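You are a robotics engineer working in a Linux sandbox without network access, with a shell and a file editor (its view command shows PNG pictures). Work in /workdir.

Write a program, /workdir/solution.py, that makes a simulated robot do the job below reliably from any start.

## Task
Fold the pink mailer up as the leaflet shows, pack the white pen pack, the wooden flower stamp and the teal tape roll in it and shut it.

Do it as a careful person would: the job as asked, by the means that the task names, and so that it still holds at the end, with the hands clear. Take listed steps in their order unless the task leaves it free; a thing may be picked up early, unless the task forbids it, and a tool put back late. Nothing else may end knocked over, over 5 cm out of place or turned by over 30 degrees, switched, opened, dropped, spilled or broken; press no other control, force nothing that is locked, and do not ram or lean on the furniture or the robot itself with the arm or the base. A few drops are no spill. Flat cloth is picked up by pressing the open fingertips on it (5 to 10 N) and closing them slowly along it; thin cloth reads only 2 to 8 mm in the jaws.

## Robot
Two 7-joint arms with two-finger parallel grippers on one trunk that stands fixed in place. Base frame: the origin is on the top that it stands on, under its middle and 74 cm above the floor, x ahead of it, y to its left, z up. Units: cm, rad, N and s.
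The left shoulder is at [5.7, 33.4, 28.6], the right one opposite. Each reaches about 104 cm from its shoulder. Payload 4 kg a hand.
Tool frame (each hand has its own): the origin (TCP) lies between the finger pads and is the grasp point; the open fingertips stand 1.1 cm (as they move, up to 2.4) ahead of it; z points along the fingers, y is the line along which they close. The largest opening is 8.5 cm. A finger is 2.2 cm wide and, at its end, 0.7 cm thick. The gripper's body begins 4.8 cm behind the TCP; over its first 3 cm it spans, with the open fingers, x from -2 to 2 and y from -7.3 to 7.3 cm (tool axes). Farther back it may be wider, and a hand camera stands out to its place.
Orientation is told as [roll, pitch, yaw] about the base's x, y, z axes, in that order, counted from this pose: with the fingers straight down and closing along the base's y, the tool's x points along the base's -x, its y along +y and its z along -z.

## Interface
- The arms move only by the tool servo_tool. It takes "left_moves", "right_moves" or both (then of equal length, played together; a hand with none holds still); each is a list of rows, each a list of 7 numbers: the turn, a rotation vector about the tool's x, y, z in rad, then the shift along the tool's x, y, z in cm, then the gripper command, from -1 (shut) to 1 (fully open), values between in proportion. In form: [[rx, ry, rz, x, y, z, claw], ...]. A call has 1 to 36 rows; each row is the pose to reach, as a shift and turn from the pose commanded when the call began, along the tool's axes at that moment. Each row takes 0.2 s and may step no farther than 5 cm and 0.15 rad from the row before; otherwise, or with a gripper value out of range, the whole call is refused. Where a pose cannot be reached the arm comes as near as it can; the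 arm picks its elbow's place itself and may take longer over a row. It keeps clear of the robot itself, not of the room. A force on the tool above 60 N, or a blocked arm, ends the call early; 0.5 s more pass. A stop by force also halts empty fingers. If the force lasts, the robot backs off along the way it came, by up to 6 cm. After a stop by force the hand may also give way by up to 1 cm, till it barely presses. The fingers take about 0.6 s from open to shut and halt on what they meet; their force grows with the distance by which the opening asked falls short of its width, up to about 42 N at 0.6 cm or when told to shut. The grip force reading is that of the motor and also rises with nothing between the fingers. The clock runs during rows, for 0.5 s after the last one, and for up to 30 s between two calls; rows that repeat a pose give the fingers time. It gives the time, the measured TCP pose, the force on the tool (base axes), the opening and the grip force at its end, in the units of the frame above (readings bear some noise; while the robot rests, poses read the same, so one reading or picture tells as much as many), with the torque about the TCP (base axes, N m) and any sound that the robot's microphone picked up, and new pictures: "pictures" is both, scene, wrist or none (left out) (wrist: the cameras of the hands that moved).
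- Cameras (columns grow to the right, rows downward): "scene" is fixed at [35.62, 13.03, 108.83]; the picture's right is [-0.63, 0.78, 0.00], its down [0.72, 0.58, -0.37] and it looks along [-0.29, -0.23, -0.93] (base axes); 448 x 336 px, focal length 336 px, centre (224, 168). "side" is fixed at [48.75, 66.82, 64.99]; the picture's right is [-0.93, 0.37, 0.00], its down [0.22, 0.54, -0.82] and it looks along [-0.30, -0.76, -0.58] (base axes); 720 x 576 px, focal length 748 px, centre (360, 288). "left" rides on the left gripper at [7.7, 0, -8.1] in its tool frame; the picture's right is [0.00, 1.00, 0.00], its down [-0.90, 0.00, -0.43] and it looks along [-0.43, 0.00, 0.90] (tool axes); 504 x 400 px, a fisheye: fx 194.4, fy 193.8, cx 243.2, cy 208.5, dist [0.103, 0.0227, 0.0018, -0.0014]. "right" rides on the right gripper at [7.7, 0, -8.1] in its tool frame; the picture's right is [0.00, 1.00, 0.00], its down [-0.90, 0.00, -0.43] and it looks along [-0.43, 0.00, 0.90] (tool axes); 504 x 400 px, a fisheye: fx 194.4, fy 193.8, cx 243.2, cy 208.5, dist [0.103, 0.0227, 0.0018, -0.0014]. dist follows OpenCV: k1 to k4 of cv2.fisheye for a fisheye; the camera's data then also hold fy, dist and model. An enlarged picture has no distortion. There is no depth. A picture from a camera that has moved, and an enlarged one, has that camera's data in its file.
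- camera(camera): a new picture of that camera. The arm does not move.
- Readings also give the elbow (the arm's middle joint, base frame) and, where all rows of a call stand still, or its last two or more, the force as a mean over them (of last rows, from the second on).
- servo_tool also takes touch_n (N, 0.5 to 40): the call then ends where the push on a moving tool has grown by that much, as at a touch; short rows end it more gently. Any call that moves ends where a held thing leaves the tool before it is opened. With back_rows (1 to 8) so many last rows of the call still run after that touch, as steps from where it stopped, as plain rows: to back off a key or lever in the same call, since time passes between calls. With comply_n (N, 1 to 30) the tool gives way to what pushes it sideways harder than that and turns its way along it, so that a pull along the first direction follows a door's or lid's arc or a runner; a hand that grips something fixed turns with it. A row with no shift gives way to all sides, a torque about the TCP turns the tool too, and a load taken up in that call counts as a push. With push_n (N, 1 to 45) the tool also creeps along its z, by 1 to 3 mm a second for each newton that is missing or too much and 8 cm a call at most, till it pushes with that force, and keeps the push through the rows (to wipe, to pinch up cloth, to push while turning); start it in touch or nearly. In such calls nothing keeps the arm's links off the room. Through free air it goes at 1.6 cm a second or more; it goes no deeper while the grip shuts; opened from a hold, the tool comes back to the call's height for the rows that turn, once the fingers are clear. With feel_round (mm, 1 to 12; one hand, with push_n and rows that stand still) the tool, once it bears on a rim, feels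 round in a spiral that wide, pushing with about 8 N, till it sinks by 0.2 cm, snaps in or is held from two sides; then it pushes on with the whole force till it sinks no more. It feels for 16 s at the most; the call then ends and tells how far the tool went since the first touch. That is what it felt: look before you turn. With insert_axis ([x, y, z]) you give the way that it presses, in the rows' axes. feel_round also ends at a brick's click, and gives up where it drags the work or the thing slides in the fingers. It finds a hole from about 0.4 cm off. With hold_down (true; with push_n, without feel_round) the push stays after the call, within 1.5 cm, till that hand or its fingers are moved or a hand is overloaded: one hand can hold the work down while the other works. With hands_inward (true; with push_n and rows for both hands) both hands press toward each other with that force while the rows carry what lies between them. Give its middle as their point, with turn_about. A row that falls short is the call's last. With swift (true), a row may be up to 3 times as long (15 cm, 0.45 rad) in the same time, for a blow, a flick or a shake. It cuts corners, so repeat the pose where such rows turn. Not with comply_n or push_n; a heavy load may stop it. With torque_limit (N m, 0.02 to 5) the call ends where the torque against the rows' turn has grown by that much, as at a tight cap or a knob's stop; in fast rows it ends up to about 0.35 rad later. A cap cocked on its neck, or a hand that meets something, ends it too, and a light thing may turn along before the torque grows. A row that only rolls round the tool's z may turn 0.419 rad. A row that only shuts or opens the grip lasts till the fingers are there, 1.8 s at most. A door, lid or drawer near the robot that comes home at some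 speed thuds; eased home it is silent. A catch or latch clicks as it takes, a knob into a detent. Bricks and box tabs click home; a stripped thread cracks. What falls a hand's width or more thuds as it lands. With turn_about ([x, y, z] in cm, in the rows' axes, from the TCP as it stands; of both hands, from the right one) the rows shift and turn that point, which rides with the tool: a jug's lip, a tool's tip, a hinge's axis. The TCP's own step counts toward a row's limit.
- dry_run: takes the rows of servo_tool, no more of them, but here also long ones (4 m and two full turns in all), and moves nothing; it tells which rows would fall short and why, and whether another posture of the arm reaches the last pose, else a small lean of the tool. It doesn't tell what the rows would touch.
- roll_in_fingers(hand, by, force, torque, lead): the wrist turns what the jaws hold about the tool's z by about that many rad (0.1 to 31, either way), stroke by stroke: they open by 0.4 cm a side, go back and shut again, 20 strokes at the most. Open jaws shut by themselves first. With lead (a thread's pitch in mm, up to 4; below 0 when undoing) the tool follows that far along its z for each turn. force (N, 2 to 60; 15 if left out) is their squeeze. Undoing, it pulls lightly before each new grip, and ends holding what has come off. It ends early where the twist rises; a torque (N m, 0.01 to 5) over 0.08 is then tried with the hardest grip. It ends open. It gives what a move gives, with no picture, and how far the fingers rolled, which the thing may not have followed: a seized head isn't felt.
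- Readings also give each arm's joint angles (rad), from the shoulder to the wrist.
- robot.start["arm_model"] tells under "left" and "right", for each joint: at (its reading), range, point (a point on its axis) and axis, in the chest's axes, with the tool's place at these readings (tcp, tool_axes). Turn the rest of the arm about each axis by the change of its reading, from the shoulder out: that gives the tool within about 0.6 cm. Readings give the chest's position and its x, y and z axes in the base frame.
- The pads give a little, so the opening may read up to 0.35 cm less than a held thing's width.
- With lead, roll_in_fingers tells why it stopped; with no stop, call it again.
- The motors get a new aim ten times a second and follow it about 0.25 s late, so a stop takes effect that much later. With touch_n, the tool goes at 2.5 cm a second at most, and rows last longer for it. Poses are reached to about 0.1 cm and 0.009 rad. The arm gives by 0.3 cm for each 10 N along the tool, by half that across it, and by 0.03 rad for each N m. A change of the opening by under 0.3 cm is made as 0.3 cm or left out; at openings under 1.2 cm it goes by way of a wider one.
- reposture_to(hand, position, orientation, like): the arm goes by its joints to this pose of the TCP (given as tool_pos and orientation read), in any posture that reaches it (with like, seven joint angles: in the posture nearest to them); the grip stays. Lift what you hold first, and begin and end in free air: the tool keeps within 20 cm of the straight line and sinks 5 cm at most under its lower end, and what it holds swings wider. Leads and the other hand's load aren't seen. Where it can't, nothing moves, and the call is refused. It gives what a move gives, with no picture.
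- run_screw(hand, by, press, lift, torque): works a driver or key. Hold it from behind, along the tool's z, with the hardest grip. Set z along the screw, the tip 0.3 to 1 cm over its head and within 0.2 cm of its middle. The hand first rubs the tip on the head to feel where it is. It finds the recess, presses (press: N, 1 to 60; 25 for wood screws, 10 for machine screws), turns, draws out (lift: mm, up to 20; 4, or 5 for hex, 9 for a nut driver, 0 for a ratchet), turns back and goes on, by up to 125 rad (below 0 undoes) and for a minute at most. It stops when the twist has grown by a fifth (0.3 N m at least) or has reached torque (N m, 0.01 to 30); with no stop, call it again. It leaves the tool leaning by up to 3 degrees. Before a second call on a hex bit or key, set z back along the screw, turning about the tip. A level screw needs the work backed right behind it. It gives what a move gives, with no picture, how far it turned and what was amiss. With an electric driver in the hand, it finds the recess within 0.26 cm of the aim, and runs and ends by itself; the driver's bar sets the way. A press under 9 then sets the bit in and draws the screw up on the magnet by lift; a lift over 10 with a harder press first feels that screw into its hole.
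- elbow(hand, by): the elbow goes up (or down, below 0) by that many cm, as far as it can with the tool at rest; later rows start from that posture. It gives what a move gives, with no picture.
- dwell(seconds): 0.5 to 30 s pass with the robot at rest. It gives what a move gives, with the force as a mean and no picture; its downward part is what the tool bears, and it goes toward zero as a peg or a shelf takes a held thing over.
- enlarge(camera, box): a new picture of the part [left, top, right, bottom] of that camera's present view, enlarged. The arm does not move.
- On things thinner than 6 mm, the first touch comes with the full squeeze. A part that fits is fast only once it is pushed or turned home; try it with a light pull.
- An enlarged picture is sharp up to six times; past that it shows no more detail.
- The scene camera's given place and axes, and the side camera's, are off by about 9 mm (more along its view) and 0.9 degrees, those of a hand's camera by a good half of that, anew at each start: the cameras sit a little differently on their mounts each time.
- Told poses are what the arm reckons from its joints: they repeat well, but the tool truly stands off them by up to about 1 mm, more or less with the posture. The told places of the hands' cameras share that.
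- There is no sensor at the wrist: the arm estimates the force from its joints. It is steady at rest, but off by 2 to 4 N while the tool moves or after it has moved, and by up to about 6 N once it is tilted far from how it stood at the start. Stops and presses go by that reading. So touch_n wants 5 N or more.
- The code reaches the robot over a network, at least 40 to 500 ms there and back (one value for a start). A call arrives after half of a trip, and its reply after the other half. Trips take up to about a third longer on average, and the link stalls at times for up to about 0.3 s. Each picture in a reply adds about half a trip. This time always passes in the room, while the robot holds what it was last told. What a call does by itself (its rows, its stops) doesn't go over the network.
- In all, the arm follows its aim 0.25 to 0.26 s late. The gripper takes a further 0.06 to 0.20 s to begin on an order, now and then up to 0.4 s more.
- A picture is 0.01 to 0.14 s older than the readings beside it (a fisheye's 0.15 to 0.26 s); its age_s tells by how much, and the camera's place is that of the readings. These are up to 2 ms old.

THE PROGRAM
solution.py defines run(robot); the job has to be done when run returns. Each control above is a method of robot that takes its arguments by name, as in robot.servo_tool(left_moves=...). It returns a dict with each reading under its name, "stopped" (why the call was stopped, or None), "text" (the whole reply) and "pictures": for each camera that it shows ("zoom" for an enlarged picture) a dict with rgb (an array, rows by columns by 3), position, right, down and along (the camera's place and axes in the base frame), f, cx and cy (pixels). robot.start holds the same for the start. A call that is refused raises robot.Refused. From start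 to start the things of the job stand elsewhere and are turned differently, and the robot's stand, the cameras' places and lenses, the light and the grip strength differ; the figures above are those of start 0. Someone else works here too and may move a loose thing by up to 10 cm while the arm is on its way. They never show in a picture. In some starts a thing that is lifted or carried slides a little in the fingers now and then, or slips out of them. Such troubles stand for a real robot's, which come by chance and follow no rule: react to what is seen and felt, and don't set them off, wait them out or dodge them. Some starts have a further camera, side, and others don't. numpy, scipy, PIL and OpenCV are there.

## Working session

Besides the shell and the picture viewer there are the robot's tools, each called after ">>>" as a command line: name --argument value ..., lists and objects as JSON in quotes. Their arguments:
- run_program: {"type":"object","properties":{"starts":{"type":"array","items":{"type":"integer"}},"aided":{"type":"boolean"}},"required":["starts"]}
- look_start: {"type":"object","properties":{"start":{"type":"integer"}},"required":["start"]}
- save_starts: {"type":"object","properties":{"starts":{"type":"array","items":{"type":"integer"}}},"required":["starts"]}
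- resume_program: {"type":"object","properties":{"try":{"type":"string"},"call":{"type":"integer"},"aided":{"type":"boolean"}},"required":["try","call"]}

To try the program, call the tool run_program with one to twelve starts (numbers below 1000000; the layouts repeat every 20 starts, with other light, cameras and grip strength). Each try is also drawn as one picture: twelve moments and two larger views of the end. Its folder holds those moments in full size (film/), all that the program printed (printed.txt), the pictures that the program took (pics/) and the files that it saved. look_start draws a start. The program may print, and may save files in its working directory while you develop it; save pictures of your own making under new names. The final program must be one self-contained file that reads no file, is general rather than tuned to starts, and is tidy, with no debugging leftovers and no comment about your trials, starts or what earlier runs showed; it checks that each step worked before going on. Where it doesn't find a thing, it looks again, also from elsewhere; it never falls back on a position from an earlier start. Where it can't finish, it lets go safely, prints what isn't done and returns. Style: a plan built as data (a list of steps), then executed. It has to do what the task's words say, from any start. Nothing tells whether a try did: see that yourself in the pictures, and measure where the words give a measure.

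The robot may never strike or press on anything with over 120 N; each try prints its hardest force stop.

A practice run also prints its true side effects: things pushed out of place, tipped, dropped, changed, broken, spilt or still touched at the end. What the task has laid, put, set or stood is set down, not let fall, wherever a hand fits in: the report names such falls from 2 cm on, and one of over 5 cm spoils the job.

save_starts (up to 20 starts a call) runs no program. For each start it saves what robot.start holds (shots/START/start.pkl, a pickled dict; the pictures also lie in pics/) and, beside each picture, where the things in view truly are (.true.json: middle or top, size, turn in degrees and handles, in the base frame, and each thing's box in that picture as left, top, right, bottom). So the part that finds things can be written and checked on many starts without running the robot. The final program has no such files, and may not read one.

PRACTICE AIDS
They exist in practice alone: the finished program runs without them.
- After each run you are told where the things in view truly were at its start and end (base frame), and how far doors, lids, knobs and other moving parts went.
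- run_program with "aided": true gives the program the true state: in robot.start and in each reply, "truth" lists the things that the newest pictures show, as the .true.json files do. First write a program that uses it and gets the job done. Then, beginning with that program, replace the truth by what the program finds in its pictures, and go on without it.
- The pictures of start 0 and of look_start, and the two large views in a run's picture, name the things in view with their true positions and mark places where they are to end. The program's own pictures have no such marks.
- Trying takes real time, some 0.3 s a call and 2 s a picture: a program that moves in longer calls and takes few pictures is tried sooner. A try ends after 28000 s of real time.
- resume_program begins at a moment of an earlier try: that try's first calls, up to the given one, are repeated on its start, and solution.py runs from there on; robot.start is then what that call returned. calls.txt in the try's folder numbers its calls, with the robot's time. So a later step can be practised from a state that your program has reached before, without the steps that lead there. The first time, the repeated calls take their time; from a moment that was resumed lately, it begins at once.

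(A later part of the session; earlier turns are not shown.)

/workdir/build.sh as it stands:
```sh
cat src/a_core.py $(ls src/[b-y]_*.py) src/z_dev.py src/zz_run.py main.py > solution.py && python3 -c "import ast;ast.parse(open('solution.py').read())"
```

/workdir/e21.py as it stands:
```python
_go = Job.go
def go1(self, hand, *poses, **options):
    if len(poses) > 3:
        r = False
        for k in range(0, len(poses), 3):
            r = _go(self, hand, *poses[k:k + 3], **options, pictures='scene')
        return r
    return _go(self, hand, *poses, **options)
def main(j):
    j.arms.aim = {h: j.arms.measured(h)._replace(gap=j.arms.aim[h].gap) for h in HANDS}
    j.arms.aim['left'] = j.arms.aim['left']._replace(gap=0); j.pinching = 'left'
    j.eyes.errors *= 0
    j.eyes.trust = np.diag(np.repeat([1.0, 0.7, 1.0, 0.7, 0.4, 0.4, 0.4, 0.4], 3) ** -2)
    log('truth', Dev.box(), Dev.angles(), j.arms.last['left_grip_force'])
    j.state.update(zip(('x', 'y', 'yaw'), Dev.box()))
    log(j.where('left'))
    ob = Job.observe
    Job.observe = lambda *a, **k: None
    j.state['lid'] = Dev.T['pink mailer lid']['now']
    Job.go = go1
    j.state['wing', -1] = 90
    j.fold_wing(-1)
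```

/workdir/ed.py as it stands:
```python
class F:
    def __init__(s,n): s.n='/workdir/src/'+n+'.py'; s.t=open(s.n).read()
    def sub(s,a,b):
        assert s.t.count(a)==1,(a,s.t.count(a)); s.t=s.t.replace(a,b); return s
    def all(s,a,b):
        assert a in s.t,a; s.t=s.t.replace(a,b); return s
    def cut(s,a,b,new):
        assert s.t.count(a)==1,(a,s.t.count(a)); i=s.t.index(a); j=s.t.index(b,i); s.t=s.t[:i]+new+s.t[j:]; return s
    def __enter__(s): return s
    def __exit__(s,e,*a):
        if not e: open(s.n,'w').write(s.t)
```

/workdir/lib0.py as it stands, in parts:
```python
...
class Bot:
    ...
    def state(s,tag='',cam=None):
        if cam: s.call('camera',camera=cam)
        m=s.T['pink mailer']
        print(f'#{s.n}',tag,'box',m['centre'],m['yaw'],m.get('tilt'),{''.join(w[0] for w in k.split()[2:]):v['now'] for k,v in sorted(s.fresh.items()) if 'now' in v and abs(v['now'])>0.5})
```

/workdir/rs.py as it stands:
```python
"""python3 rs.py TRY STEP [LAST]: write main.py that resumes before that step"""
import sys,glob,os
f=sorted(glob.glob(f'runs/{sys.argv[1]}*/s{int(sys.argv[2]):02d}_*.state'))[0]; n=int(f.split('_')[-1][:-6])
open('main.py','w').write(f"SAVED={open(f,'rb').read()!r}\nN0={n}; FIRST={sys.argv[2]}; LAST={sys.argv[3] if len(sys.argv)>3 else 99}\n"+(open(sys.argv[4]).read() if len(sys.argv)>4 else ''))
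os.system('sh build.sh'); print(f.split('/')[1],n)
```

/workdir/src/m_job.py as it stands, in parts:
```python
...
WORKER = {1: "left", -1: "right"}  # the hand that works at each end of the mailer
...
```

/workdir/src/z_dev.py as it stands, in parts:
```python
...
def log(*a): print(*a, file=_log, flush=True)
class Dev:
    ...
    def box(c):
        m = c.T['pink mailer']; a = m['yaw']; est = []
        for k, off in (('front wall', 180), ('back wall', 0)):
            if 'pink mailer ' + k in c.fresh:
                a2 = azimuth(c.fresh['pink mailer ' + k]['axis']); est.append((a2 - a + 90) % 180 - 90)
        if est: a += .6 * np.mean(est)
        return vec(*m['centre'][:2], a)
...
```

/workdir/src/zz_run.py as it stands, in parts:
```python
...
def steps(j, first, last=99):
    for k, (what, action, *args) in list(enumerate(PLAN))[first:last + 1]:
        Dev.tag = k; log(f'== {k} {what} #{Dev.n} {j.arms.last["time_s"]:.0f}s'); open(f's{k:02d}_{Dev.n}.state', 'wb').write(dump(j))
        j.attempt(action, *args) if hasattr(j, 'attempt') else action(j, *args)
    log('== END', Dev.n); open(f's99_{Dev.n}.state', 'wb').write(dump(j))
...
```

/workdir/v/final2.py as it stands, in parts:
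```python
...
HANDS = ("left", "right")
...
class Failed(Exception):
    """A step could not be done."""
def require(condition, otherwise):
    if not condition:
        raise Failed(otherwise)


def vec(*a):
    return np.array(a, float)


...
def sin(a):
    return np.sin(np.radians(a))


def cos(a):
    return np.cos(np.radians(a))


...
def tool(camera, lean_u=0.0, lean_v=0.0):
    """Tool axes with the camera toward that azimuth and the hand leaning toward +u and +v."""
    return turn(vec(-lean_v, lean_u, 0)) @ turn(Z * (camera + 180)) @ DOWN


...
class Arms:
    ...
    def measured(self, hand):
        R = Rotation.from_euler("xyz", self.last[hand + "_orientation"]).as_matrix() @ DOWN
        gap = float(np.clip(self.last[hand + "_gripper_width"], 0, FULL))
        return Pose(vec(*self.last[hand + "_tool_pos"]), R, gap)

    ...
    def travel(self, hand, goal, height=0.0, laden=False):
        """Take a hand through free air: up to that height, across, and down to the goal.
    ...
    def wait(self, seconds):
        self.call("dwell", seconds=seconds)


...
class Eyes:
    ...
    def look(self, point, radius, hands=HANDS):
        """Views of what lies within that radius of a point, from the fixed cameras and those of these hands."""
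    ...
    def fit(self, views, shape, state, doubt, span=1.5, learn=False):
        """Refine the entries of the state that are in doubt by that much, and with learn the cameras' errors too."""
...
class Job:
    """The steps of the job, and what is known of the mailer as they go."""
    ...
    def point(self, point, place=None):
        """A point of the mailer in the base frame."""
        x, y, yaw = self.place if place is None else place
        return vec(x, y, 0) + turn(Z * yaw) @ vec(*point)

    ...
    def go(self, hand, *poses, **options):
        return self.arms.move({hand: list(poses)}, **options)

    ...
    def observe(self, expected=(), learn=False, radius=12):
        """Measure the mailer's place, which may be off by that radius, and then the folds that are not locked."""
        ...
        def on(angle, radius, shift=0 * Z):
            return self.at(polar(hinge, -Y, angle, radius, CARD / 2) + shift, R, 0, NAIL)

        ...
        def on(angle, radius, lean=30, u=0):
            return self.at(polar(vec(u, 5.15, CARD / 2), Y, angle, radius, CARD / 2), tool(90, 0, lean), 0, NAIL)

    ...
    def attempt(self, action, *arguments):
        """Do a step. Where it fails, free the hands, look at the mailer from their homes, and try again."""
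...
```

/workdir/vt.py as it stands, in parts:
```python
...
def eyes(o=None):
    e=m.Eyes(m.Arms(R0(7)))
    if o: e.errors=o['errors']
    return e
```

```bash
cd /workdir && cut -c1-170 runs/079_start21400/log.txt; for d in runs/074_*; do awk '/^==/{on=($2==19)} on' $d/log.txt | grep "L(.*R(" | cut -c1-150; done
```

```text
truth [ 25.8   -8.   103.94] bw=89 fw=90 lfe=90 liw=88 l=-3 rbe=90 rfe=90 riw=89 row=90 rwt=90 31.8
[ 6.15 -5.14  3.89]
#389 564s R(-27.1,-11.4,18.2|5.6) F(0,-1,1) d(0.0,0.0,0|0) bw=89 fw=90 lfe=90 liw=88 lwt=92 l=-3 rfe=90 riw=89 row=90 rwt=90
#391 568s R(-13.4,5.9,13.2|0.0) F(1,-0,1) d(0.0,0.0,0|0) bw=90 llw=3 low=90 l=3 lfe- liw-
#392 570s R(-12.6,3.0,13.2|0.0) F(-1,1,1) d(0.1,-0.1,1|1) bw=91 fw=91 llw=16 lwt=91 l=15
#393 571s R(-10.0,0.9,13.2|0.0) F(-6,1,1) d(0.1,-0.0,0|1) liw=88 llw=67 l=16 bw-
#394 572s R(-7.5,0.8,13.7|0.0) F(-20,1,15) d(0.8,0.1,-2|5) fw=90 lfe=90 liw=85 llw=86 lwt=95 l=21
#395 574s R(-4.3,2.8,13.2|0.0) F(-1,-1,-0) d(-0.2,0.3,-1|7) llw=146 lwt=94 l=-3 riw=90 lfe-
#396 579s L(6.2,-5.0,4.1|0.3) F(2,-0,5) R(-4.4,2.8,13.2|0.0) F(-1,-1,-0) d(-0.4,0.2,-1|7) 
#397 580s R(-6.1,1.5,13.3|0.0) F(1,-1,1) d(-0.4,0.1,-1|7) lfe=90 llw=116
#398 581s R(-8.7,0.6,13.2|0.0) F(0,-0,0) d(-0.4,0.1,-0|7) llw=85 l=-2
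#399 583s R(-11.9,2.0,13.2|0.0) F(0,-1,2) d(-0.4,0.1,-0|7) bw=89 l-
#400 584s R(-13.9,-0.1,13.2|0.0) F(2,-0,1) d(-0.4,0.1,-0|7) 
real 55.462164640426636
#405 532s L(6.2,-5.2,3.9|0.3) F(-2,-0,0) R(-4.4,2.8,13.2|0.0) F(-2,-1,-3) d(-0.1,-0.1,0|0) 
#407 501s L(6.2,-5.2,3.8|0.3) F(-2,-1,-1) R(-4.4,3.0,13.2|0.0) F(-1,-2,-0) d(0.2,0.0,-0|0) llw=154
#409 670s L(6.2,-5.1,3.8|0.3) F(3,0,2) R(-4.4,2.9,13.3|0.0) F(-2,-2,1) d(0.1,0.1,-0|0) llw=154
#408 525s L(6.2,-5.2,3.9|0.3) F(-0,1,-1) R(-4.4,2.9,13.1|0.0) F(1,-2,-0) d(0.1,-0.1,-1|0) llw=155
#409 663s L(6.1,-5.2,3.9|0.3) F(2,-0,-0) R(-4.5,2.9,13.2|0.0) F(4,-0,1) d(0.1,-0.0,-0|1) 
#398 566s L(6.1,-5.3,3.8|0.3) F(-1,1,1) R(-4.3,2.8,13.1|0.0) F(-2,-1,-1) d(-0.2,-0.0,-1|1) llw=157
#406 488s L(6.1,-5.1,3.9|0.3) F(1,1,1) R(-4.4,2.9,13.1|0.0) F(-1,-2,0) d(-0.0,0.0,-0|0) 
#408 532s L(6.0,-5.2,3.9|0.3) F(0,2,1) R(-4.4,2.8,13.2|0.0) F(2,-1,1) d(-0.1,-0.1,-0|0) llw=156
#407 643s L(6.3,-5.2,3.9|0.3) F(0,-1,3) R(-4.3,2.7,13.2|0.0) F(-1,2,1) d(0.1,0.1,-1|0) llw=151 l=-6
#405 597s L(6.3,-5.2,3.9|0.3) F(2,1,1) R(-4.4,2.6,13.2|0.0) F(-3,-3,-1) d(0.2,-0.0,-0|0) 
#423 587s L(6.2,-5.2,3.9|0.3) F(1,-2,1) R(-4.4,2.9,13.3|0.0) F(-1,-2,1) d(0.2,0.0,-1|0) llw=153
#405 495s L(6.4,-5.1,3.9|0.3) F(2,0,-0) R(-4.4,2.7,13.2|0.0) F(-4,-3,0) d(0.2,0.1,-0|0) 
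```

```bash
cd /workdir && cp -r src v/src_bak6 && sed -i 's/range(0, len(poses), 3)/range(0, len(poses), 2 if len(poses) > 12 else 20)/; s/poses\[k:k + 3\]/poses[k:k + (2 if len(poses) > 12 else 20)]/' e21.py && python3 rs.py 074_start420 19 19 e21.py
```

```text
074_start420 386
```

>>> resume_program --try "074_start420" --call 404 --aided true

```text
start 420: the program ran to its end; ended at 508 s after 14 calls; force stops 0; side effects: mailer front is still touched; picture: runs/080_start420/film.png
truly, at the start (base frame, cm): pink mailer middle [10.1, -16.1, 0.2], turned 94.0 degrees; white pen pack middle [5.1, 19.5, 1.8], turned 92.0 degrees; pink mailer inside top [9.7, -16.2, 0.3], turned 94.0 degrees; wooden flower stamp middle [18.0, 17.9, 1.8], turned -178.0 degrees; teal tape roll middle [25.5, 21.7, 1.7], turned 92.0 degrees; pink mailer front wall middle [18.8, -15.5, 0.2], turned to -0.0 degrees (shut 90.0, open 0.0); pink mailer right front ear middle [17.9, -4.3, 0.2], turned to -0.0 degrees (shut 90.0, open 0.0); pink mailer left front ear middle [19.5, -26.8, 0.2], turned to -0.0 degrees (shut 90.0, open 0.0)
truly, at the end (base frame, cm): pink mailer middle [26.0, -7.9, 0.2], turned 104.0 degrees; white pen pack middle [27.7, -7.5, 1.2], turned 14.0 degrees; pink mailer inside top [25.6, -8.0, 0.3], turned 104.0 degrees; wooden flower stamp middle [22.5, -5.3, 1.2], turned -166.0 degrees; teal tape roll middle [24.2, -11.9, 1.1], turned 90.0 degrees; pink mailer right front ear middle [26.5, 1.5, 3.7], turned to 89.5 degrees (shut 90.0, open 0.0); pink mailer right wall top middle [23.7, 0.8, 7.5], turned to 86.8 degrees (shut 90.0, open 0.0); pink mailer right inner wall middle [23.9, 0.5, 4.0], turned to 92.6 degrees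 (shut 90.0, open 0.0); pink mailer right outer wall middle [23.7, 1.2, 3.9], turned to 89.6 degrees (shut 90.0, open 0.0); pink mailer front wall middle [30.9, -6.6, 3.8], turned to 90.1 degrees (shut 90.0, open 0.0); pink mailer left lid wing middle [25.2, -16.6, 12.5], turned to 89.9 degrees (shut 90.0, open 0.0); pink mailer left wall top middle [28.1, -16.7, 7.5], turned to 93.2 degrees (shut 90.0, open 0.0); pink mailer back wall middle [20.9, -9.2, 3.8], turned to 89.5 degrees (shut 90.0, open 0.0); pink mailer left outer wall middle [28.2, -17.0, 3.9], turned to 89.6 degrees (shut 90.0, open 0.0); pink mailer left inner wall middle [28.1, -16.3, 3.9], turned to 86.2 degrees (shut 90.0, open 0.0); pink mailer right lid wing middle [17.9, 1.3, 12.3], turned to 0.2 degrees (shut 90.0, open 0.0)
truly, parts that move: pink mailer front wall turns from 90 (shut) to 0 (open) degrees: -0 at the start, -7.1 to 91 on the way, 90.1 at the end; pink mailer right front ear turns from 90 (shut) to 0 (open) degrees: -0 at the start, -0 to 157.5 on the way, 89.5 at the end; pink mailer left front ear turns from 90 (shut) to 0 (open) degrees: -0 at the start, -0.1 to 157.7 on the way, 89.5 at the end; pink mailer left outer wall turns from 90 (shut) to 0 (open) degrees: -0 at the start, -0 to 90.4 on the way, 89.6 at the end; pink mailer left wall top turns from 90 (shut) to 0 (open) degrees: 0 at the start, 0 to 99.5 on the way, 93.2 at the end; pink mailer left inner wall turns from 90 (shut) to 0 (open) degrees: 0 at the start, 0 to 108.5 on the way, 86.2 at the end; pink mailer left back ear turns from 90 (shut) to 0 (open) degrees: 0 at the start, -30.1 to 159.3 on the way, 89.5 at the end; pink mailer back wall turns from 90 (shut) to 0 (open) degrees: -0 at the start, -0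 to 147.8 on the way, 89.5 at the end
```

```bash
cd /workdir && cut -c1-130 runs/080_start420/log.txt; python3 - <<'EOF'
from ed import F
with F('m_job') as f:
    f.sub("""        self.go(hand, on(-22), *[on(a) for a in np.linspace(0, 153, 14)])
""", """        self.go(hand, on(-22), *[on(a, 5 - 1.5 * sin(a) ** 4) for a in np.linspace(0, 153, 14)])
""")
EOF
python3 rs.py 074_start420 19 19 e21.py
```

```text
truth [ 26.    -7.9  103.94] bw=89 fw=90 lfe=90 liw=86 l=-2 rbe=90 rfe=90 riw=92 row=90 rwt=87 17.8
[ 6.14 -5.1   3.85]
#389 490s R(-27.2,-11.2,18.2|5.6) F(-2,-2,-1) d(0.0,0.0,0|0) bw=89 fw=90 lfe=90 liw=86 lwt=93 l=-2 rfe=90 riw=92 row=90 rwt=87
#391 494s R(-13.1,6.8,13.1|0.0) F(-0,-2,-1) d(0.0,0.0,0|0) bw=90 low=90 lfe- liw- l-
#392 495s R(-13.3,4.9,13.1|0.0) F(-3,1,-2) d(-0.0,-0.1,1|0) bw=91 llw=7 l=6
#393 496s R(-12.6,2.9,13.2|0.0) F(-3,1,-1) d(-0.0,-0.1,1|1) fw=91 liw=86 l=14 llw-
#394 497s R(-11.0,1.3,13.1|0.0) F(-2,2,-0) d(-0.0,-0.1,1|1) llw=57 l-
#395 498s R(-8.7,0.6,13.2|0.0) F(-3,-0,-0) d(0.1,-0.0,0|1) llw=98 l=12 bw-
#396 499s R(-6.9,0.9,13.2|0.0) F(-2,-1,-2) d(0.1,0.1,0|0) fw=90 llw=123 l=3 riw=93
#397 500s R(-5.0,1.9,13.2|0.0) F(-1,-0,0) d(0.0,0.1,0|0) llw=145 l=-2
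#398 501s R(-4.4,2.8,13.2|0.0) F(-2,-2,-2) d(0.0,0.1,0|0) bw=90 llw=155 l=-4 low-
#399 506s L(6.2,-5.1,3.9|0.3) F(-1,0,-1) R(-4.4,2.8,13.2|0.0) F(-1,-2,-1) d(0.1,0.1,0|0) 
#400 508s R(-13.9,-0.2,13.2|0.0) F(0,-2,-1) d(0.0,0.0,0|0) llw=90 low=90 l-
real 66.68958401679993
074_start420 386
```

>>> resume_program --try "076_start21400" --call 412 --aided true

```text
start 21400: the program ran to its end; ended at 584 s after 14 calls; force stops 0; side effects: mailer front is still touched; picture: runs/081_start21400/film.png
truly, at the start (base frame, cm): pink mailer middle [10.1, -16.1, 0.2], turned 94.0 degrees; white pen pack middle [5.1, 19.5, 1.8], turned 92.0 degrees; pink mailer inside top [9.7, -16.2, 0.3], turned 94.0 degrees; wooden flower stamp middle [18.0, 17.9, 1.8], turned -178.0 degrees; teal tape roll middle [25.5, 21.7, 1.7], turned 92.0 degrees; pink mailer front wall middle [18.8, -15.5, 0.2], turned to -0.0 degrees (shut 90.0, open 0.0); pink mailer right front ear middle [17.9, -4.3, 0.2], turned to -0.0 degrees (shut 90.0, open 0.0); pink mailer left front ear middle [19.5, -26.8, 0.2], turned to -0.0 degrees (shut 90.0, open 0.0); pink mailer right outer wall middle [9.1, -3.2, 0.2], turned to -0.0 degrees (shut 90.0, open 0.0); pink mailer left outer wall middle [11.0, -29.1, 0.2], turned to -0.0 degrees (shut 90.0, open 0.0); pink mailer right wall top middle [8.8, 0.8, 0.2], turned to 0.0 degrees (shut 90.0, open 0.0)
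truly, at the end (base frame, cm): pink mailer middle [25.9, -8.1, 1.1], turned 104.0 degrees; white pen pack middle [27.8, -7.7, 2.1], turned 14.0 degrees; pink mailer inside top [25.5, -8.2, 1.2], turned 104.0 degrees; wooden flower stamp middle [22.4, -5.3, 1.8], turned -166.0 degrees; teal tape roll middle [24.1, -11.9, 2.4], turned 79.0 degrees; pink mailer right front ear middle [26.4, 1.6, 3.6], turned to 89.5 degrees (shut 90.0, open 0.0); pink mailer right wall top middle [23.5, 1.3, 7.4], turned to 89.8 degrees (shut 90.0, open 0.0); pink mailer right inner wall middle [23.7, 0.6, 3.9], turned to 89.7 degrees (shut 90.0, open 0.0); pink mailer front wall middle [30.7, -6.5, 4.7], turned to 90.6 degrees (shut 90.0, open 0.0); pink mailer right outer wall middle [23.5, 1.3, 3.8], turned to 89.6 degrees (shut 90.0, open 0.0); pink mailer left lid wing middle [25.1, -17.7, 14.1], turned to 36.6 degrees (shut 90.0, open 0.0); pink mailer left wall top middle [27.8, -16.1, 9.2], turned to 94.6 degrees (shut 90.0, open 0.0); pink mailer left outer wall middle [28.0, -16.8, 5.7], turned to 89.7 degrees (shut 90.0, open 0.0); pink mailer left inner wall middle [27.8, -16.1, 5.6], turned to 84.8 degrees (shut 90.0, open 0.0); pink mailer left front ear middle [30.7, -15.8, 5.4], turned to 89.5 degrees (shut 90.0, open 0.0); pink mailer back wall middle [20.8, -9.0, 4.7], turned to 91.0 degrees (shut 90.0, open 0.0)
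truly, parts that move: pink mailer front wall turns from 90 (shut) to 0 (open) degrees: -0 at the start, -0 to 91 on the way, 90.6 at the end; pink mailer right front ear turns from 90 (shut) to 0 (open) degrees: -0 at the start, -0 to 89.5 on the way, 89.5 at the end; pink mailer left front ear turns from 90 (shut) to 0 (open) degrees: -0 at the start, -0 to 89.5 on the way, 89.5 at the end; pink mailer right outer wall turns from 90 (shut) to 0 (open) degrees: -0 at the start, -0 to 89.6 on the way, 89.6 at the end; pink mailer left outer wall turns from 90 (shut) to 0 (open) degrees: -0 at the start, -0 to 90.5 on the way, 89.7 at the end; pink mailer right wall top turns from 90 (shut) to 0 (open) degrees: 0 at the start, 0 to 90.5 on the way, 89.8 at the end; pink mailer right inner wall turns from 90 (shut) to 0 (open) degrees: 88.9 at the start, 88.9 to 89.7 on the way, 89.7 at the end; pink mailer back wall turns from 90 (shut) to 0 (open) degrees: 89.4 at the start, 89.4 to 91.1 on the way, 91 at the end
```

```bash
cd /workdir && cut -c1-130 runs/081_start21400/log.txt
```

```text
truth [ 25.8   -8.   103.94] bw=89 fw=90 lfe=90 liw=88 lwt=92 l=-3 rfe=90 riw=89 row=90 rwt=90 32.0
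[ 6.12 -5.11  3.87]
#389 564s R(-27.2,-11.5,18.2|5.6) F(0,-1,1) d(0.0,0.0,0|0) bw=89 fw=90 lfe=90 liw=88 lwt=92 l=-3 rfe=90 riw=89 row=90 rwt=90
#391 568s R(-13.2,6.9,13.2|0.0) F(1,-0,1) d(0.0,0.0,0|0) bw=90 low=90 lfe- liw- l-
#392 569s R(-13.4,5.0,13.2|0.0) F(1,-0,1) d(-0.0,-0.1,0|0) llw=6 lwt=91 l=7
#393 571s R(-12.4,3.3,13.2|0.0) F(-0,1,1) d(-0.0,-0.1,0|1) bw=91 fw=91 llw=13 l=15
#394 572s R(-10.8,2.5,13.2|0.0) F(-3,2,1) d(0.1,-0.1,0|1) liw=88 llw=33 l=18 bw-
#395 573s R(-9.4,2.2,13.4|0.0) F(-16,6,7) d(0.5,-0.1,0|1) fw=90 liw=85 llw=47 lwt=94 l=20
#396 574s R(-8.4,2.1,13.6|0.0) F(-29,9,14) d(1.2,-0.3,-1|2) liw=84 llw=51 lwt=95
#397 575s R(-6.7,2.5,13.9|0.0) F(-38,11,26) d(2.4,-0.3,-3|3) fw=91 llw=55 lwt=96
#398 576s R(-5.8,3.3,14.1|0.0) F(-43,12,32) d(2.9,0.1,-6|4) llw=59
#399 581s L(8.9,-5.7,3.9|0.5) F(26,-6,12) R(-5.4,3.0,14.0|0.0) F(-34,8,26) d(3.2,-0.1,-6|4) llw=67
#400 584s R(-14.0,-0.2,13.2|0.0) F(1,0,1) d(-0.1,-0.1,0|6) bw=91 lfe=90 liw=85 llw=37 lwt=95 riw=90 l-
real 86.89785552024841
```

```bash
cd /workdir && cp v/src_bak6/m_job.py src/m_job.py && python3 - <<'EOF'
from ed import F
with F('m_job') as f:
    f.sub("""        def on(angle, radius=5.0, z=13.2):
            along, ahead = vec(s * cos(angle), -sin(angle), 0), vec(-s * sin(angle), -cos(angle), 0)
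            R = tool(270, 18 * s, -8 - angle / 16)
""", """        def on(angle, radius=5.0, z=13.2):
            along, ahead = vec(s * cos(angle), -sin(angle), 0), vec(-s * sin(angle), -cos(angle), 0)
""")
    f.sub('''so that it springs back to square."""
        hand = WORKER[s]
''', '''so that it springs back to square.

        The push begins far out and low down, where it tips the lid least, so that the wing clears the side wall.
        """
        hand, R = WORKER[s], tool(270, 18 * s, -17.5)
''')
    f.sub("""        self.arms.travel(hand, on(-22, 5.5, 18.5), 16)
        self.go(hand, on(-22), *[on(a) for a in np.linspace(0, 153, 14)])
""", """        arc = [(-26, 6.2, 12), (0, 5.9, 11.8), (15, 6, 11.8), (30, 6.1, 11.8), (45, 6, 11.9), (60, 5.8, 12.2),
               (75, 5.5, 12.7), (90, 5.2, 13.2)]
        self.arms.travel(hand, on(-26, 6.2, 18.5), 16)
        self.go(hand, *[on(*p) for p in arc], *[on(a) for a in np.linspace(105, 153, 5)])
""")
EOF
python3 rs.py 074_start420 19 19 e21.py
```

```text
074_start420 386
```

>>> resume_program --try "076_start21400" --call 412 --aided true

```text
start 21400: the program ran to its end; ended at 582 s after 13 calls; force stops 0; side effects: mailer front is still touched; picture: runs/082_start21400/film.png
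truly, at the start (base frame, cm): pink mailer middle [10.1, -16.1, 0.2], turned 94.0 degrees; white pen pack middle [5.1, 19.5, 1.8], turned 92.0 degrees; pink mailer inside top [9.7, -16.2, 0.3], turned 94.0 degrees; wooden flower stamp middle [18.0, 17.9, 1.8], turned -178.0 degrees; teal tape roll middle [25.5, 21.7, 1.7], turned 92.0 degrees; pink mailer front wall middle [18.8, -15.5, 0.2], turned to -0.0 degrees (shut 90.0, open 0.0); pink mailer right front ear middle [17.9, -4.3, 0.2], turned to -0.0 degrees (shut 90.0, open 0.0); pink mailer left front ear middle [19.5, -26.8, 0.2], turned to -0.0 degrees (shut 90.0, open 0.0); pink mailer right outer wall middle [9.1, -3.2, 0.2], turned to -0.0 degrees (shut 90.0, open 0.0); pink mailer left outer wall middle [11.0, -29.1, 0.2], turned to -0.0 degrees (shut 90.0, open 0.0); pink mailer right wall top middle [8.8, 0.8, 0.2], turned to 0.0 degrees (shut 90.0, open 0.0)
truly, at the end (base frame, cm): pink mailer middle [25.8, -8.0, 0.2], turned 104.0 degrees; white pen pack middle [27.8, -7.7, 1.2], turned 14.0 degrees; pink mailer inside top [25.4, -8.1, 0.3], turned 104.0 degrees; wooden flower stamp middle [22.3, -5.3, 1.2], turned -166.0 degrees; teal tape roll middle [24.0, -11.9, 1.1], turned 79.0 degrees; pink mailer right front ear middle [26.4, 1.4, 3.6], turned to 89.5 degrees (shut 90.0, open 0.0); pink mailer right wall top middle [23.6, 0.8, 7.5], turned to 89.9 degrees (shut 90.0, open 0.0); pink mailer right inner wall middle [23.7, 0.4, 3.9], turned to 89.5 degrees (shut 90.0, open 0.0); pink mailer right outer wall middle [23.5, 1.1, 3.8], turned to 89.6 degrees (shut 90.0, open 0.0); pink mailer front wall middle [30.8, -6.8, 3.8], turned to 90.2 degrees (shut 90.0, open 0.0); pink mailer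 left lid wing middle [24.9, -16.8, 12.5], turned to 87.5 degrees (shut 90.0, open 0.0); pink mailer left wall top middle [27.9, -16.8, 7.4], turned to 91.0 degrees (shut 90.0, open 0.0); pink mailer back wall middle [20.7, -9.2, 3.8], turned to 89.2 degrees (shut 90.0, open 0.0); pink mailer left outer wall middle [28.0, -17.1, 3.8], turned to 89.6 degrees (shut 90.0, open 0.0); pink mailer left inner wall middle [27.8, -16.4, 3.9], turned to 88.5 degrees (shut 90.0, open 0.0); pink mailer right lid wing middle [17.8, 1.3, 12.3], turned to 0.2 degrees (shut 90.0, open 0.0)
truly, parts that move: pink mailer front wall turns from 90 (shut) to 0 (open) degrees: -0 at the start, -0 to 91 on the way, 90.2 at the end; pink mailer right front ear turns from 90 (shut) to 0 (open) degrees: -0 at the start, -0 to 89.5 on the way, 89.5 at the end; pink mailer left front ear turns from 90 (shut) to 0 (open) degrees: -0 at the start, -0 to 89.5 on the way, 89.5 at the end; pink mailer right outer wall turns from 90 (shut) to 0 (open) degrees: -0 at the start, -0 to 89.6 on the way, 89.6 at the end; pink mailer left outer wall turns from 90 (shut) to 0 (open) degrees: -0 at the start, -0 to 89.6 on the way, 89.6 at the end; pink mailer right wall top turns from 90 (shut) to 0 (open) degrees: 0 at the start, 0 to 90.5 on the way, 89.9 at the end; pink mailer right inner wall turns from 90 (shut) to 0 (open) degrees: 88.9 at the start, 88.9 to 89.5 on the way, 89.5 at the end; pink mailer back wall turns from 90 (shut) to 0 (open) degrees: 89.4 at the start, 88.7 to 91.1 on the way, 89.2 at the end
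```

```bash
cd /workdir && cut -c1-130 runs/082_start21400/log.txt
```

```text
truth [ 25.8   -8.   103.94] bw=89 fw=90 lfe=90 liw=88 lwt=92 l=-3 rfe=90 riw=89 row=90 rwt=90 32.0
[ 6.12 -5.11  3.87]
#389 564s R(-27.2,-11.5,18.2|5.6) F(0,-1,1) d(0.0,0.0,0|0) bw=89 fw=90 lfe=90 liw=88 lwt=92 l=-3 rfe=90 riw=89 row=90 rwt=90
#391 568s R(-14.2,6.8,11.8|0.0) F(1,0,1) d(0.0,0.0,0|0) bw=90 llw=3 low=90 lfe- l-
#392 569s R(-14.3,3.8,11.8|0.0) F(-0,1,0) d(-0.0,-0.1,0|1) bw=91 fw=91 llw=14 lwt=91
#393 570s R(-12.3,1.3,12.2|0.0) F(-1,0,0) d(0.0,0.0,0|1) lfe=90 llw=49 bw-
#394 571s R(-9.2,0.4,13.2|0.0) F(-1,-0,-0) d(0.0,0.0,0|1) llw=90 l=3 lfe-
#395 572s R(-7.1,1.0,13.2|0.0) F(-1,0,1) d(0.1,0.1,-0|0) fw=90 llw=122
#396 574s R(-5.2,2.1,13.3|0.0) F(-2,-1,0) d(0.0,0.1,-1|0) llw=144 l=-3 riw=90
#397 575s R(-4.4,2.9,13.2|0.0) F(-1,-1,2) d(0.0,0.1,-1|0) bw=89 llw=154 l=-5 low-
#398 579s L(6.1,-5.1,3.9|0.3) F(-3,-0,2) R(-4.5,2.9,13.2|0.0) F(0,-1,1) d(0.0,0.1,-1|0) llw=151 l=-7
#399 582s R(-14.0,-0.2,13.2|0.0) F(1,-0,0) d(0.0,0.0,0|0) llw=88 low=90 l-
real 82.86359643936157
```

```bash
cd /workdir && diff v/src_bak6/m_job.py src/m_job.py; ls runs | tail -3; awk '/def fold_wing/,/def hold_rim/' src/m_job.py; cat ed.py
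```

```text
576,577c576,580
<         """Fold a wing of the lid far inward, wherever the lid leans, so that it springs back to square."""
<         hand = WORKER[s]
---
>         """Fold a wing of the lid far inward, wherever the lid leans, so that it springs back to square.
> 
>         The push begins far out and low down, where it tips the lid least, so that the wing clears the side wall.
>         """
>         hand, R = WORKER[s], tool(270, 18 * s, -17.5)
581d583
<             R = tool(270, 18 * s, -8 - angle / 16)
593,594c595,598
<         self.arms.travel(hand, on(-22, 5.5, 18.5), 16)
<         self.go(hand, on(-22), *[on(a) for a in np.linspace(0, 153, 14)])
---
>         arc = [(-26, 6.2, 12), (0, 5.9, 11.8), (15, 6, 11.8), (30, 6.1, 11.8), (45, 6, 11.9), (60, 5.8, 12.2),
>                (75, 5.5, 12.7), (90, 5.2, 13.2)]
>         self.arms.travel(hand, on(-26, 6.2, 18.5), 16)
>         self.go(hand, *[on(*p) for p in arc], *[on(a) for a in np.linspace(105, 153, 5)])
080_start420
081_start21400
082_start21400
    def fold_wing(self, s):
        """Fold a wing of the lid far inward, wherever the lid leans, so that it springs back to square.

        The push begins far out and low down, where it tips the lid least, so that the wing clears the side wall.
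        """
        hand, R = WORKER[s], tool(270, 18 * s, -17.5)

        def on(angle, radius=5.0, z=13.2):
            along, ahead = vec(s * cos(angle), -sin(angle), 0), vec(-s * sin(angle), -cos(angle), 0)
            back = 0.15 + 1.1 * abs(ahead @ R[:, 0]) + 0.75 * abs(ahead @ R[:, 1])
            give = (0.85 if self.pinching else 0.55) * max(0, -cos(angle))
            hinge = vec(8.17 * s, 5.3 + give - 5.7 * sin(np.clip(self.state["lid"], -12, 5)), z)
            return self.at(hinge + radius * along - ahead * back, R)

        if s < 0:
            self.arms.go_home(hand, None, 16)
            self.hold_front(s)
        else:
            self.hold_rim()
        self.observe({"lid": 0})
        arc = [(-26, 6.2, 12), (0, 5.9, 11.8), (15, 6, 11.8), (30, 6.1, 11.8), (45, 6, 11.9), (60, 5.8, 12.2),
               (75, 5.5, 12.7), (90, 5.2, 13.2)]
        self.arms.travel(hand, on(-26, 6.2, 18.5), 16)
        self.go(hand, *[on(*p) for p in arc], *[on(a) for a in np.linspace(105, 153, 5)])
        self.arms.wait(4)
        self.go(hand, *[on(a) for a in np.linspace(153, 60, 9)], on(55, 8))
        self.observe({("wing", s): 90})
        require(self.state["wing", s] > 84, "the wing stands out")

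    def hold_rim(self):
class F:
    def __init__(s,n): s.n='/workdir/src/'+n+'.py'; s.t=open(s.n).read()
    def sub(s,a,b):
        assert s.t.count(a)==1,(a,s.t.count(a)); s.t=s.t.replace(a,b); return s
    def all(s,a,b):
        assert a in s.t,a; s.t=s.t.replace(a,b); return s
    def cut(s,a,b,new):
        assert s.t.count(a)==1,(a,s.t.count(a)); i=s.t.index(a); j=s.t.index(b,i); s.t=s.t[:i]+new+s.t[j:]; return s
    def __enter__(s): return s
    def __exit__(s,e,*a):
        if not e: open(s.n,'w').write(s.t)
```

```bash
cd /workdir && python3 - <<'EOF'
from ed import F
with F('m_job') as f:
    f.sub("""        arc = [(-26, 6.2, 12), (0, 5.9, 11.8), (15, 6, 11.8), (30, 6.1, 11.8), (45, 6, 11.9), (60, 5.8, 12.2),
               (75, 5.5, 12.7), (90, 5.2, 13.2)]
        self.arms.travel(hand, on(-26, 6.2, 18.5), 16)
        self.go(hand, *[on(*p) for p in arc], *[on(a) for a in np.linspace(105, 153, 5)])
        self.arms.wait(4)
        self.go(hand, *[on(a) for a in np.linspace(153, 60, 9)], on(55, 8))
        self.observe({("wing", s): 90})
        require(self.state["wing", s] > 84, "the wing stands out")
""", """        arc = [(-26, 6.2, 12), (0, 5.9, 11.8), (15, 6, 11.8), (30, 6.1, 11.8),
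               (45, 6, 11.9), (60, 5.8, 12.2), (75, 5.5, 12.7), (90, 5.2, 13.2)]
        far = 154 + np.clip(86 - self.state.get(("wing", s), 90), 0, 4)
        self.arms.travel(hand, on(-26, 6.2, 18.5), 16)
        self.go(hand, *[on(*p) for p in arc], *[on(a) for a in np.linspace(105, far, 5)])
        self.arms.wait(4)
        self.go(hand, *[on(a) for a in np.linspace(far, 60, 9)], on(55, 8))
        self.observe({("wing", s): 90})
        require(self.state["wing", s] > 86, "the wing stands out")
""")
EOF
cat > e22.py <<'EOF'
_fw = Job.fold_wing
done = set()
def twice(self, s):
    _fw(self, s)
    if s not in done:
        done.add(s); raise Failed('forced')
def main(j):
    j.arms.aim = {h: j.arms.measured(h)._replace(gap=j.arms.aim[h].gap) for h in HANDS}
    j.arms.aim['left'] = j.arms.aim['left']._replace(gap=0); j.pinching = 'left'
    j.eyes.errors *= 0
    j.eyes.trust = np.diag(np.repeat([1.0, 0.7, 1.0, 0.7, 0.4, 0.4, 0.4, 0.4], 3) ** -2)
    j.state.update(zip(('x', 'y', 'yaw'), Dev.box())); j.state['lid'] = Dev.T['pink mailer lid']['now']
    f = j.eyes.fit(j.eyes.look(j.point((0, 6, 3)), 29), Mailer, j.state, {'x': .03, 'y': .03, 'yaw': .1}, 3, True)
    j.eyes.errors = f.errors; log('support', f.support)
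    for s in (-1, 1):
        log('== wing', s); j.attempt(twice, s)
    steps(j, 21)
EOF
python3 rs.py 074_start420 19 19 e22.py
```

```text
074_start420 386
```

>>> resume_program --try "076_start21400" --call 412 --aided true

```text
start 21400: the program ran to its end; ended at 732 s after 132 calls; force stops 0; side effects: none; picture: runs/083_start21400/film.png
truly, at the start (base frame, cm): pink mailer middle [10.1, -16.1, 0.2], turned 94.0 degrees; white pen pack middle [5.1, 19.5, 1.8], turned 92.0 degrees; pink mailer inside top [9.7, -16.2, 0.3], turned 94.0 degrees; wooden flower stamp middle [18.0, 17.9, 1.8], turned -178.0 degrees; teal tape roll middle [25.5, 21.7, 1.7], turned 92.0 degrees; pink mailer front wall middle [18.8, -15.5, 0.2], turned to -0.0 degrees (shut 90.0, open 0.0); pink mailer right front ear middle [17.9, -4.3, 0.2], turned to -0.0 degrees (shut 90.0, open 0.0); pink mailer left front ear middle [19.5, -26.8, 0.2], turned to -0.0 degrees (shut 90.0, open 0.0); pink mailer right outer wall middle [9.1, -3.2, 0.2], turned to -0.0 degrees (shut 90.0, open 0.0); pink mailer left outer wall middle [11.0, -29.1, 0.2], turned to -0.0 degrees (shut 90.0, open 0.0); pink mailer right wall top middle [8.8, 0.8, 0.2], turned to 0.0 degrees (shut 90.0, open 0.0)
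truly, at the end (base frame, cm): pink mailer middle [26.0, -7.9, 0.2], turned 103.0 degrees; white pen pack middle [28.0, -7.6, 1.2], turned 13.0 degrees; teal tape roll middle [24.2, -11.8, 1.1], turned 78.0 degrees; pink mailer right wall top middle [23.9, 0.9, 7.5], turned to 88.9 degrees (shut 90.0, open 0.0); pink mailer right lid wing middle [23.9, -0.1, 4.6], turned to 92.0 degrees (shut 90.0, open 0.0); pink mailer right outer wall middle [23.8, 1.2, 3.8], turned to 89.6 degrees (shut 90.0, open 0.0); pink mailer lid middle [25.9, -7.9, 7.3], turned to 90.5 degrees (shut 90.0, open 0.0); pink mailer left wall top middle [28.1, -16.7, 7.4], turned to 91.3 degrees (shut 90.0, open 0.0); pink mailer tuck flap middle [30.7, -6.8, 3.9], turned to 89.1 degrees (shut 90.0, open 0.0); pink mailer front wall middle [31.0, -6.7, 3.8], turned to 89.3 degrees (shut 90.0, open 0.0); pink mailer left outer wall middle [28.1, -17.0, 3.8], turned to 89.6 degrees (shut 90.0, open 0.0); pink mailer left inner wall middle [28.0, -16.3, 3.9], turned to 88.2 degrees (shut 90.0, open 0.0); pink mailer left lid wing middle [27.7, -15.9, 4.6], turned to 91.6 degrees (shut 90.0, open 0.0); order board middle [13.1, 19.7, 0.5], turned 92.0 degrees; pink mailer back wall middle [21.0, -9.1, 3.8], turned to 91.0 degrees (shut 90.0, open 0.0)
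truly, parts that move: pink mailer front wall turns from 90 (shut) to 0 (open) degrees: -0 at the start, -0 to 90.4 on the way, 89.3 at the end; pink mailer right front ear turns from 90 (shut) to 0 (open) degrees: -0 at the start, -0 to 89.5 on the way, 89.5 at the end; pink mailer left front ear turns from 90 (shut) to 0 (open) degrees: -0 at the start, -0 to 89.5 on the way, 89.5 at the end; pink mailer right outer wall turns from 90 (shut) to 0 (open) degrees: -0 at the start, -0 to 89.6 on the way, 89.6 at the end; pink mailer left outer wall turns from 90 (shut) to 0 (open) degrees: -0 at the start, -0 to 90.1 on the way, 89.6 at the end; pink mailer right wall top turns from 90 (shut) to 0 (open) degrees: 0 at the start, 0 to 90.5 on the way, 88.9 at the end; pink mailer right inner wall turns from 90 (shut) to 0 (open) degrees: 88.9 at the start, 88.9 to 90.5 on the way, 90.5 at the end; pink mailer back wall turns from 90 (shut) to 0 (open) degrees: 89.4 at the start, 85.4 to 91 on the way, 91 at the end
```

```bash
cd /workdir && grep -E "^==|lw=|RETRY|FAIL|support|reach" $(ls -d runs/* | tail -1)/log.txt | cut -c1-140
```

```text
support 516
== wing -1
#399 574s R(-4.4,2.9,13.2|0.0) F(-1,-2,0) d(0.0,0.1,-1|0) llw=155 lwt=91 l=-5 lfe-
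#400 578s L(6.1,-5.1,3.9|0.3) F(-1,0,0) R(-4.4,2.9,13.2|0.0) F(-1,-2,0) d(0.0,0.1,-1|0) llw=152 l=-7
#401 581s R(-14.0,-0.2,13.2|0.0) F(0,-1,1) d(-0.0,-0.0,-0|0) llw=88 low=90 l-
  see#405 n=519 2.4s err(-0.07,-0.06,-0.1) llw=86~1/88
RETRY Trying again: forced | right joints allow a turn about the tool's z of: [3.491, -4.712]
  see#412 n=409 2.2s err(-0.04,0.01,-0.0) fw=90~0/90 bw=90~0/89 rfe=90~0/90 rbe=90~0/? row=90~0/90 rwt=90~0/90 riw=90~0/89 lfe=90~0/90 lbe=9
#419 602s R(-4.3,3.0,13.1|0.0) F(-1,-2,-0) d(0.0,0.1,-1|0) llw=158 l=-4 lfe-
#420 607s L(6.1,-5.1,3.9|0.3) F(-1,-1,2) R(-4.3,3.0,13.1|0.0) F(-1,-2,0) d(0.0,0.1,-0|0) llw=155 l=-6
#421 610s R(-13.9,-0.2,13.2|0.0) F(0,-2,2) d(-0.0,-0.0,0|0) llw=92 low=90 riw=90 l-
  see#425 n=514 1.6s err(-0.04,-0.05,-0.1) llw=92~1/92
== wing 1
#446 635s L(4.3,2.7,13.2|0.0) F(-0,-2,1) d(0.1,-0.1,-0|1) l=-5 riw=90 rlw=155 rwt=89 bw- rfe-
#447 640s L(4.3,2.7,13.2|0.0) F(-0,-2,1) R(-9.7,-0.3,7.4|7.3) F(-1,2,29) d(0.1,-0.1,-0|1) rlw=154
#448 642s L(14.0,-0.2,13.2|0.0) F(-3,0,1) d(0.1,-0.1,-0|0) bw=89 l=-3 rlw=90
  see#452 n=522 1.5s err(-0.01,-0.10,0.2) rlw=87~1/90
RETRY Trying again: forced | left joints allow a turn about the tool's z of: [5.76, -2.793]
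#456 651s R(-9.6,-0.2,8.9|6.9) F(-1,-0,1) d(0.1,-0.0,-0|0) rlw=89 >> stopped in row 1 (right hand): the held thing left the tool; the comman
  see#464 n=464 2.4s err(0.01,0.00,0.2) fw=90~0/90 bw=90~0/? rfe=90~0/90 rbe=90~0/? row=90~0/90 rwt=90~0/89 riw=90~0/90 lfe=90~0/? lbe=90~0/
#482 678s L(4.3,2.7,13.2|0.0) F(1,-2,0) d(0.0,0.0,-0|1) l=-4 rlw=156 row=90 bw-
#483 683s L(4.3,2.7,13.2|0.0) F(1,-2,0) R(-9.7,-0.3,7.4|7.3) F(-1,2,29) d(0.0,0.0,-0|1) l=-5 rlw=155
#484 686s L(13.9,-0.2,13.2|0.0) F(-2,-0,-1) d(0.0,0.0,-0|0) bw=89 l=-3 rlw=92
  see#488 n=524 1.6s err(0.02,-0.05,0.2) rlw=88~1/92
== 21 crease the flap #488 686s
== 22 shut the lid #500 704s
== END 518
```

```bash
cd /workdir && : > main.py && sh build.sh && cp -r src v/src_bak7
```

```text
(no output)
```

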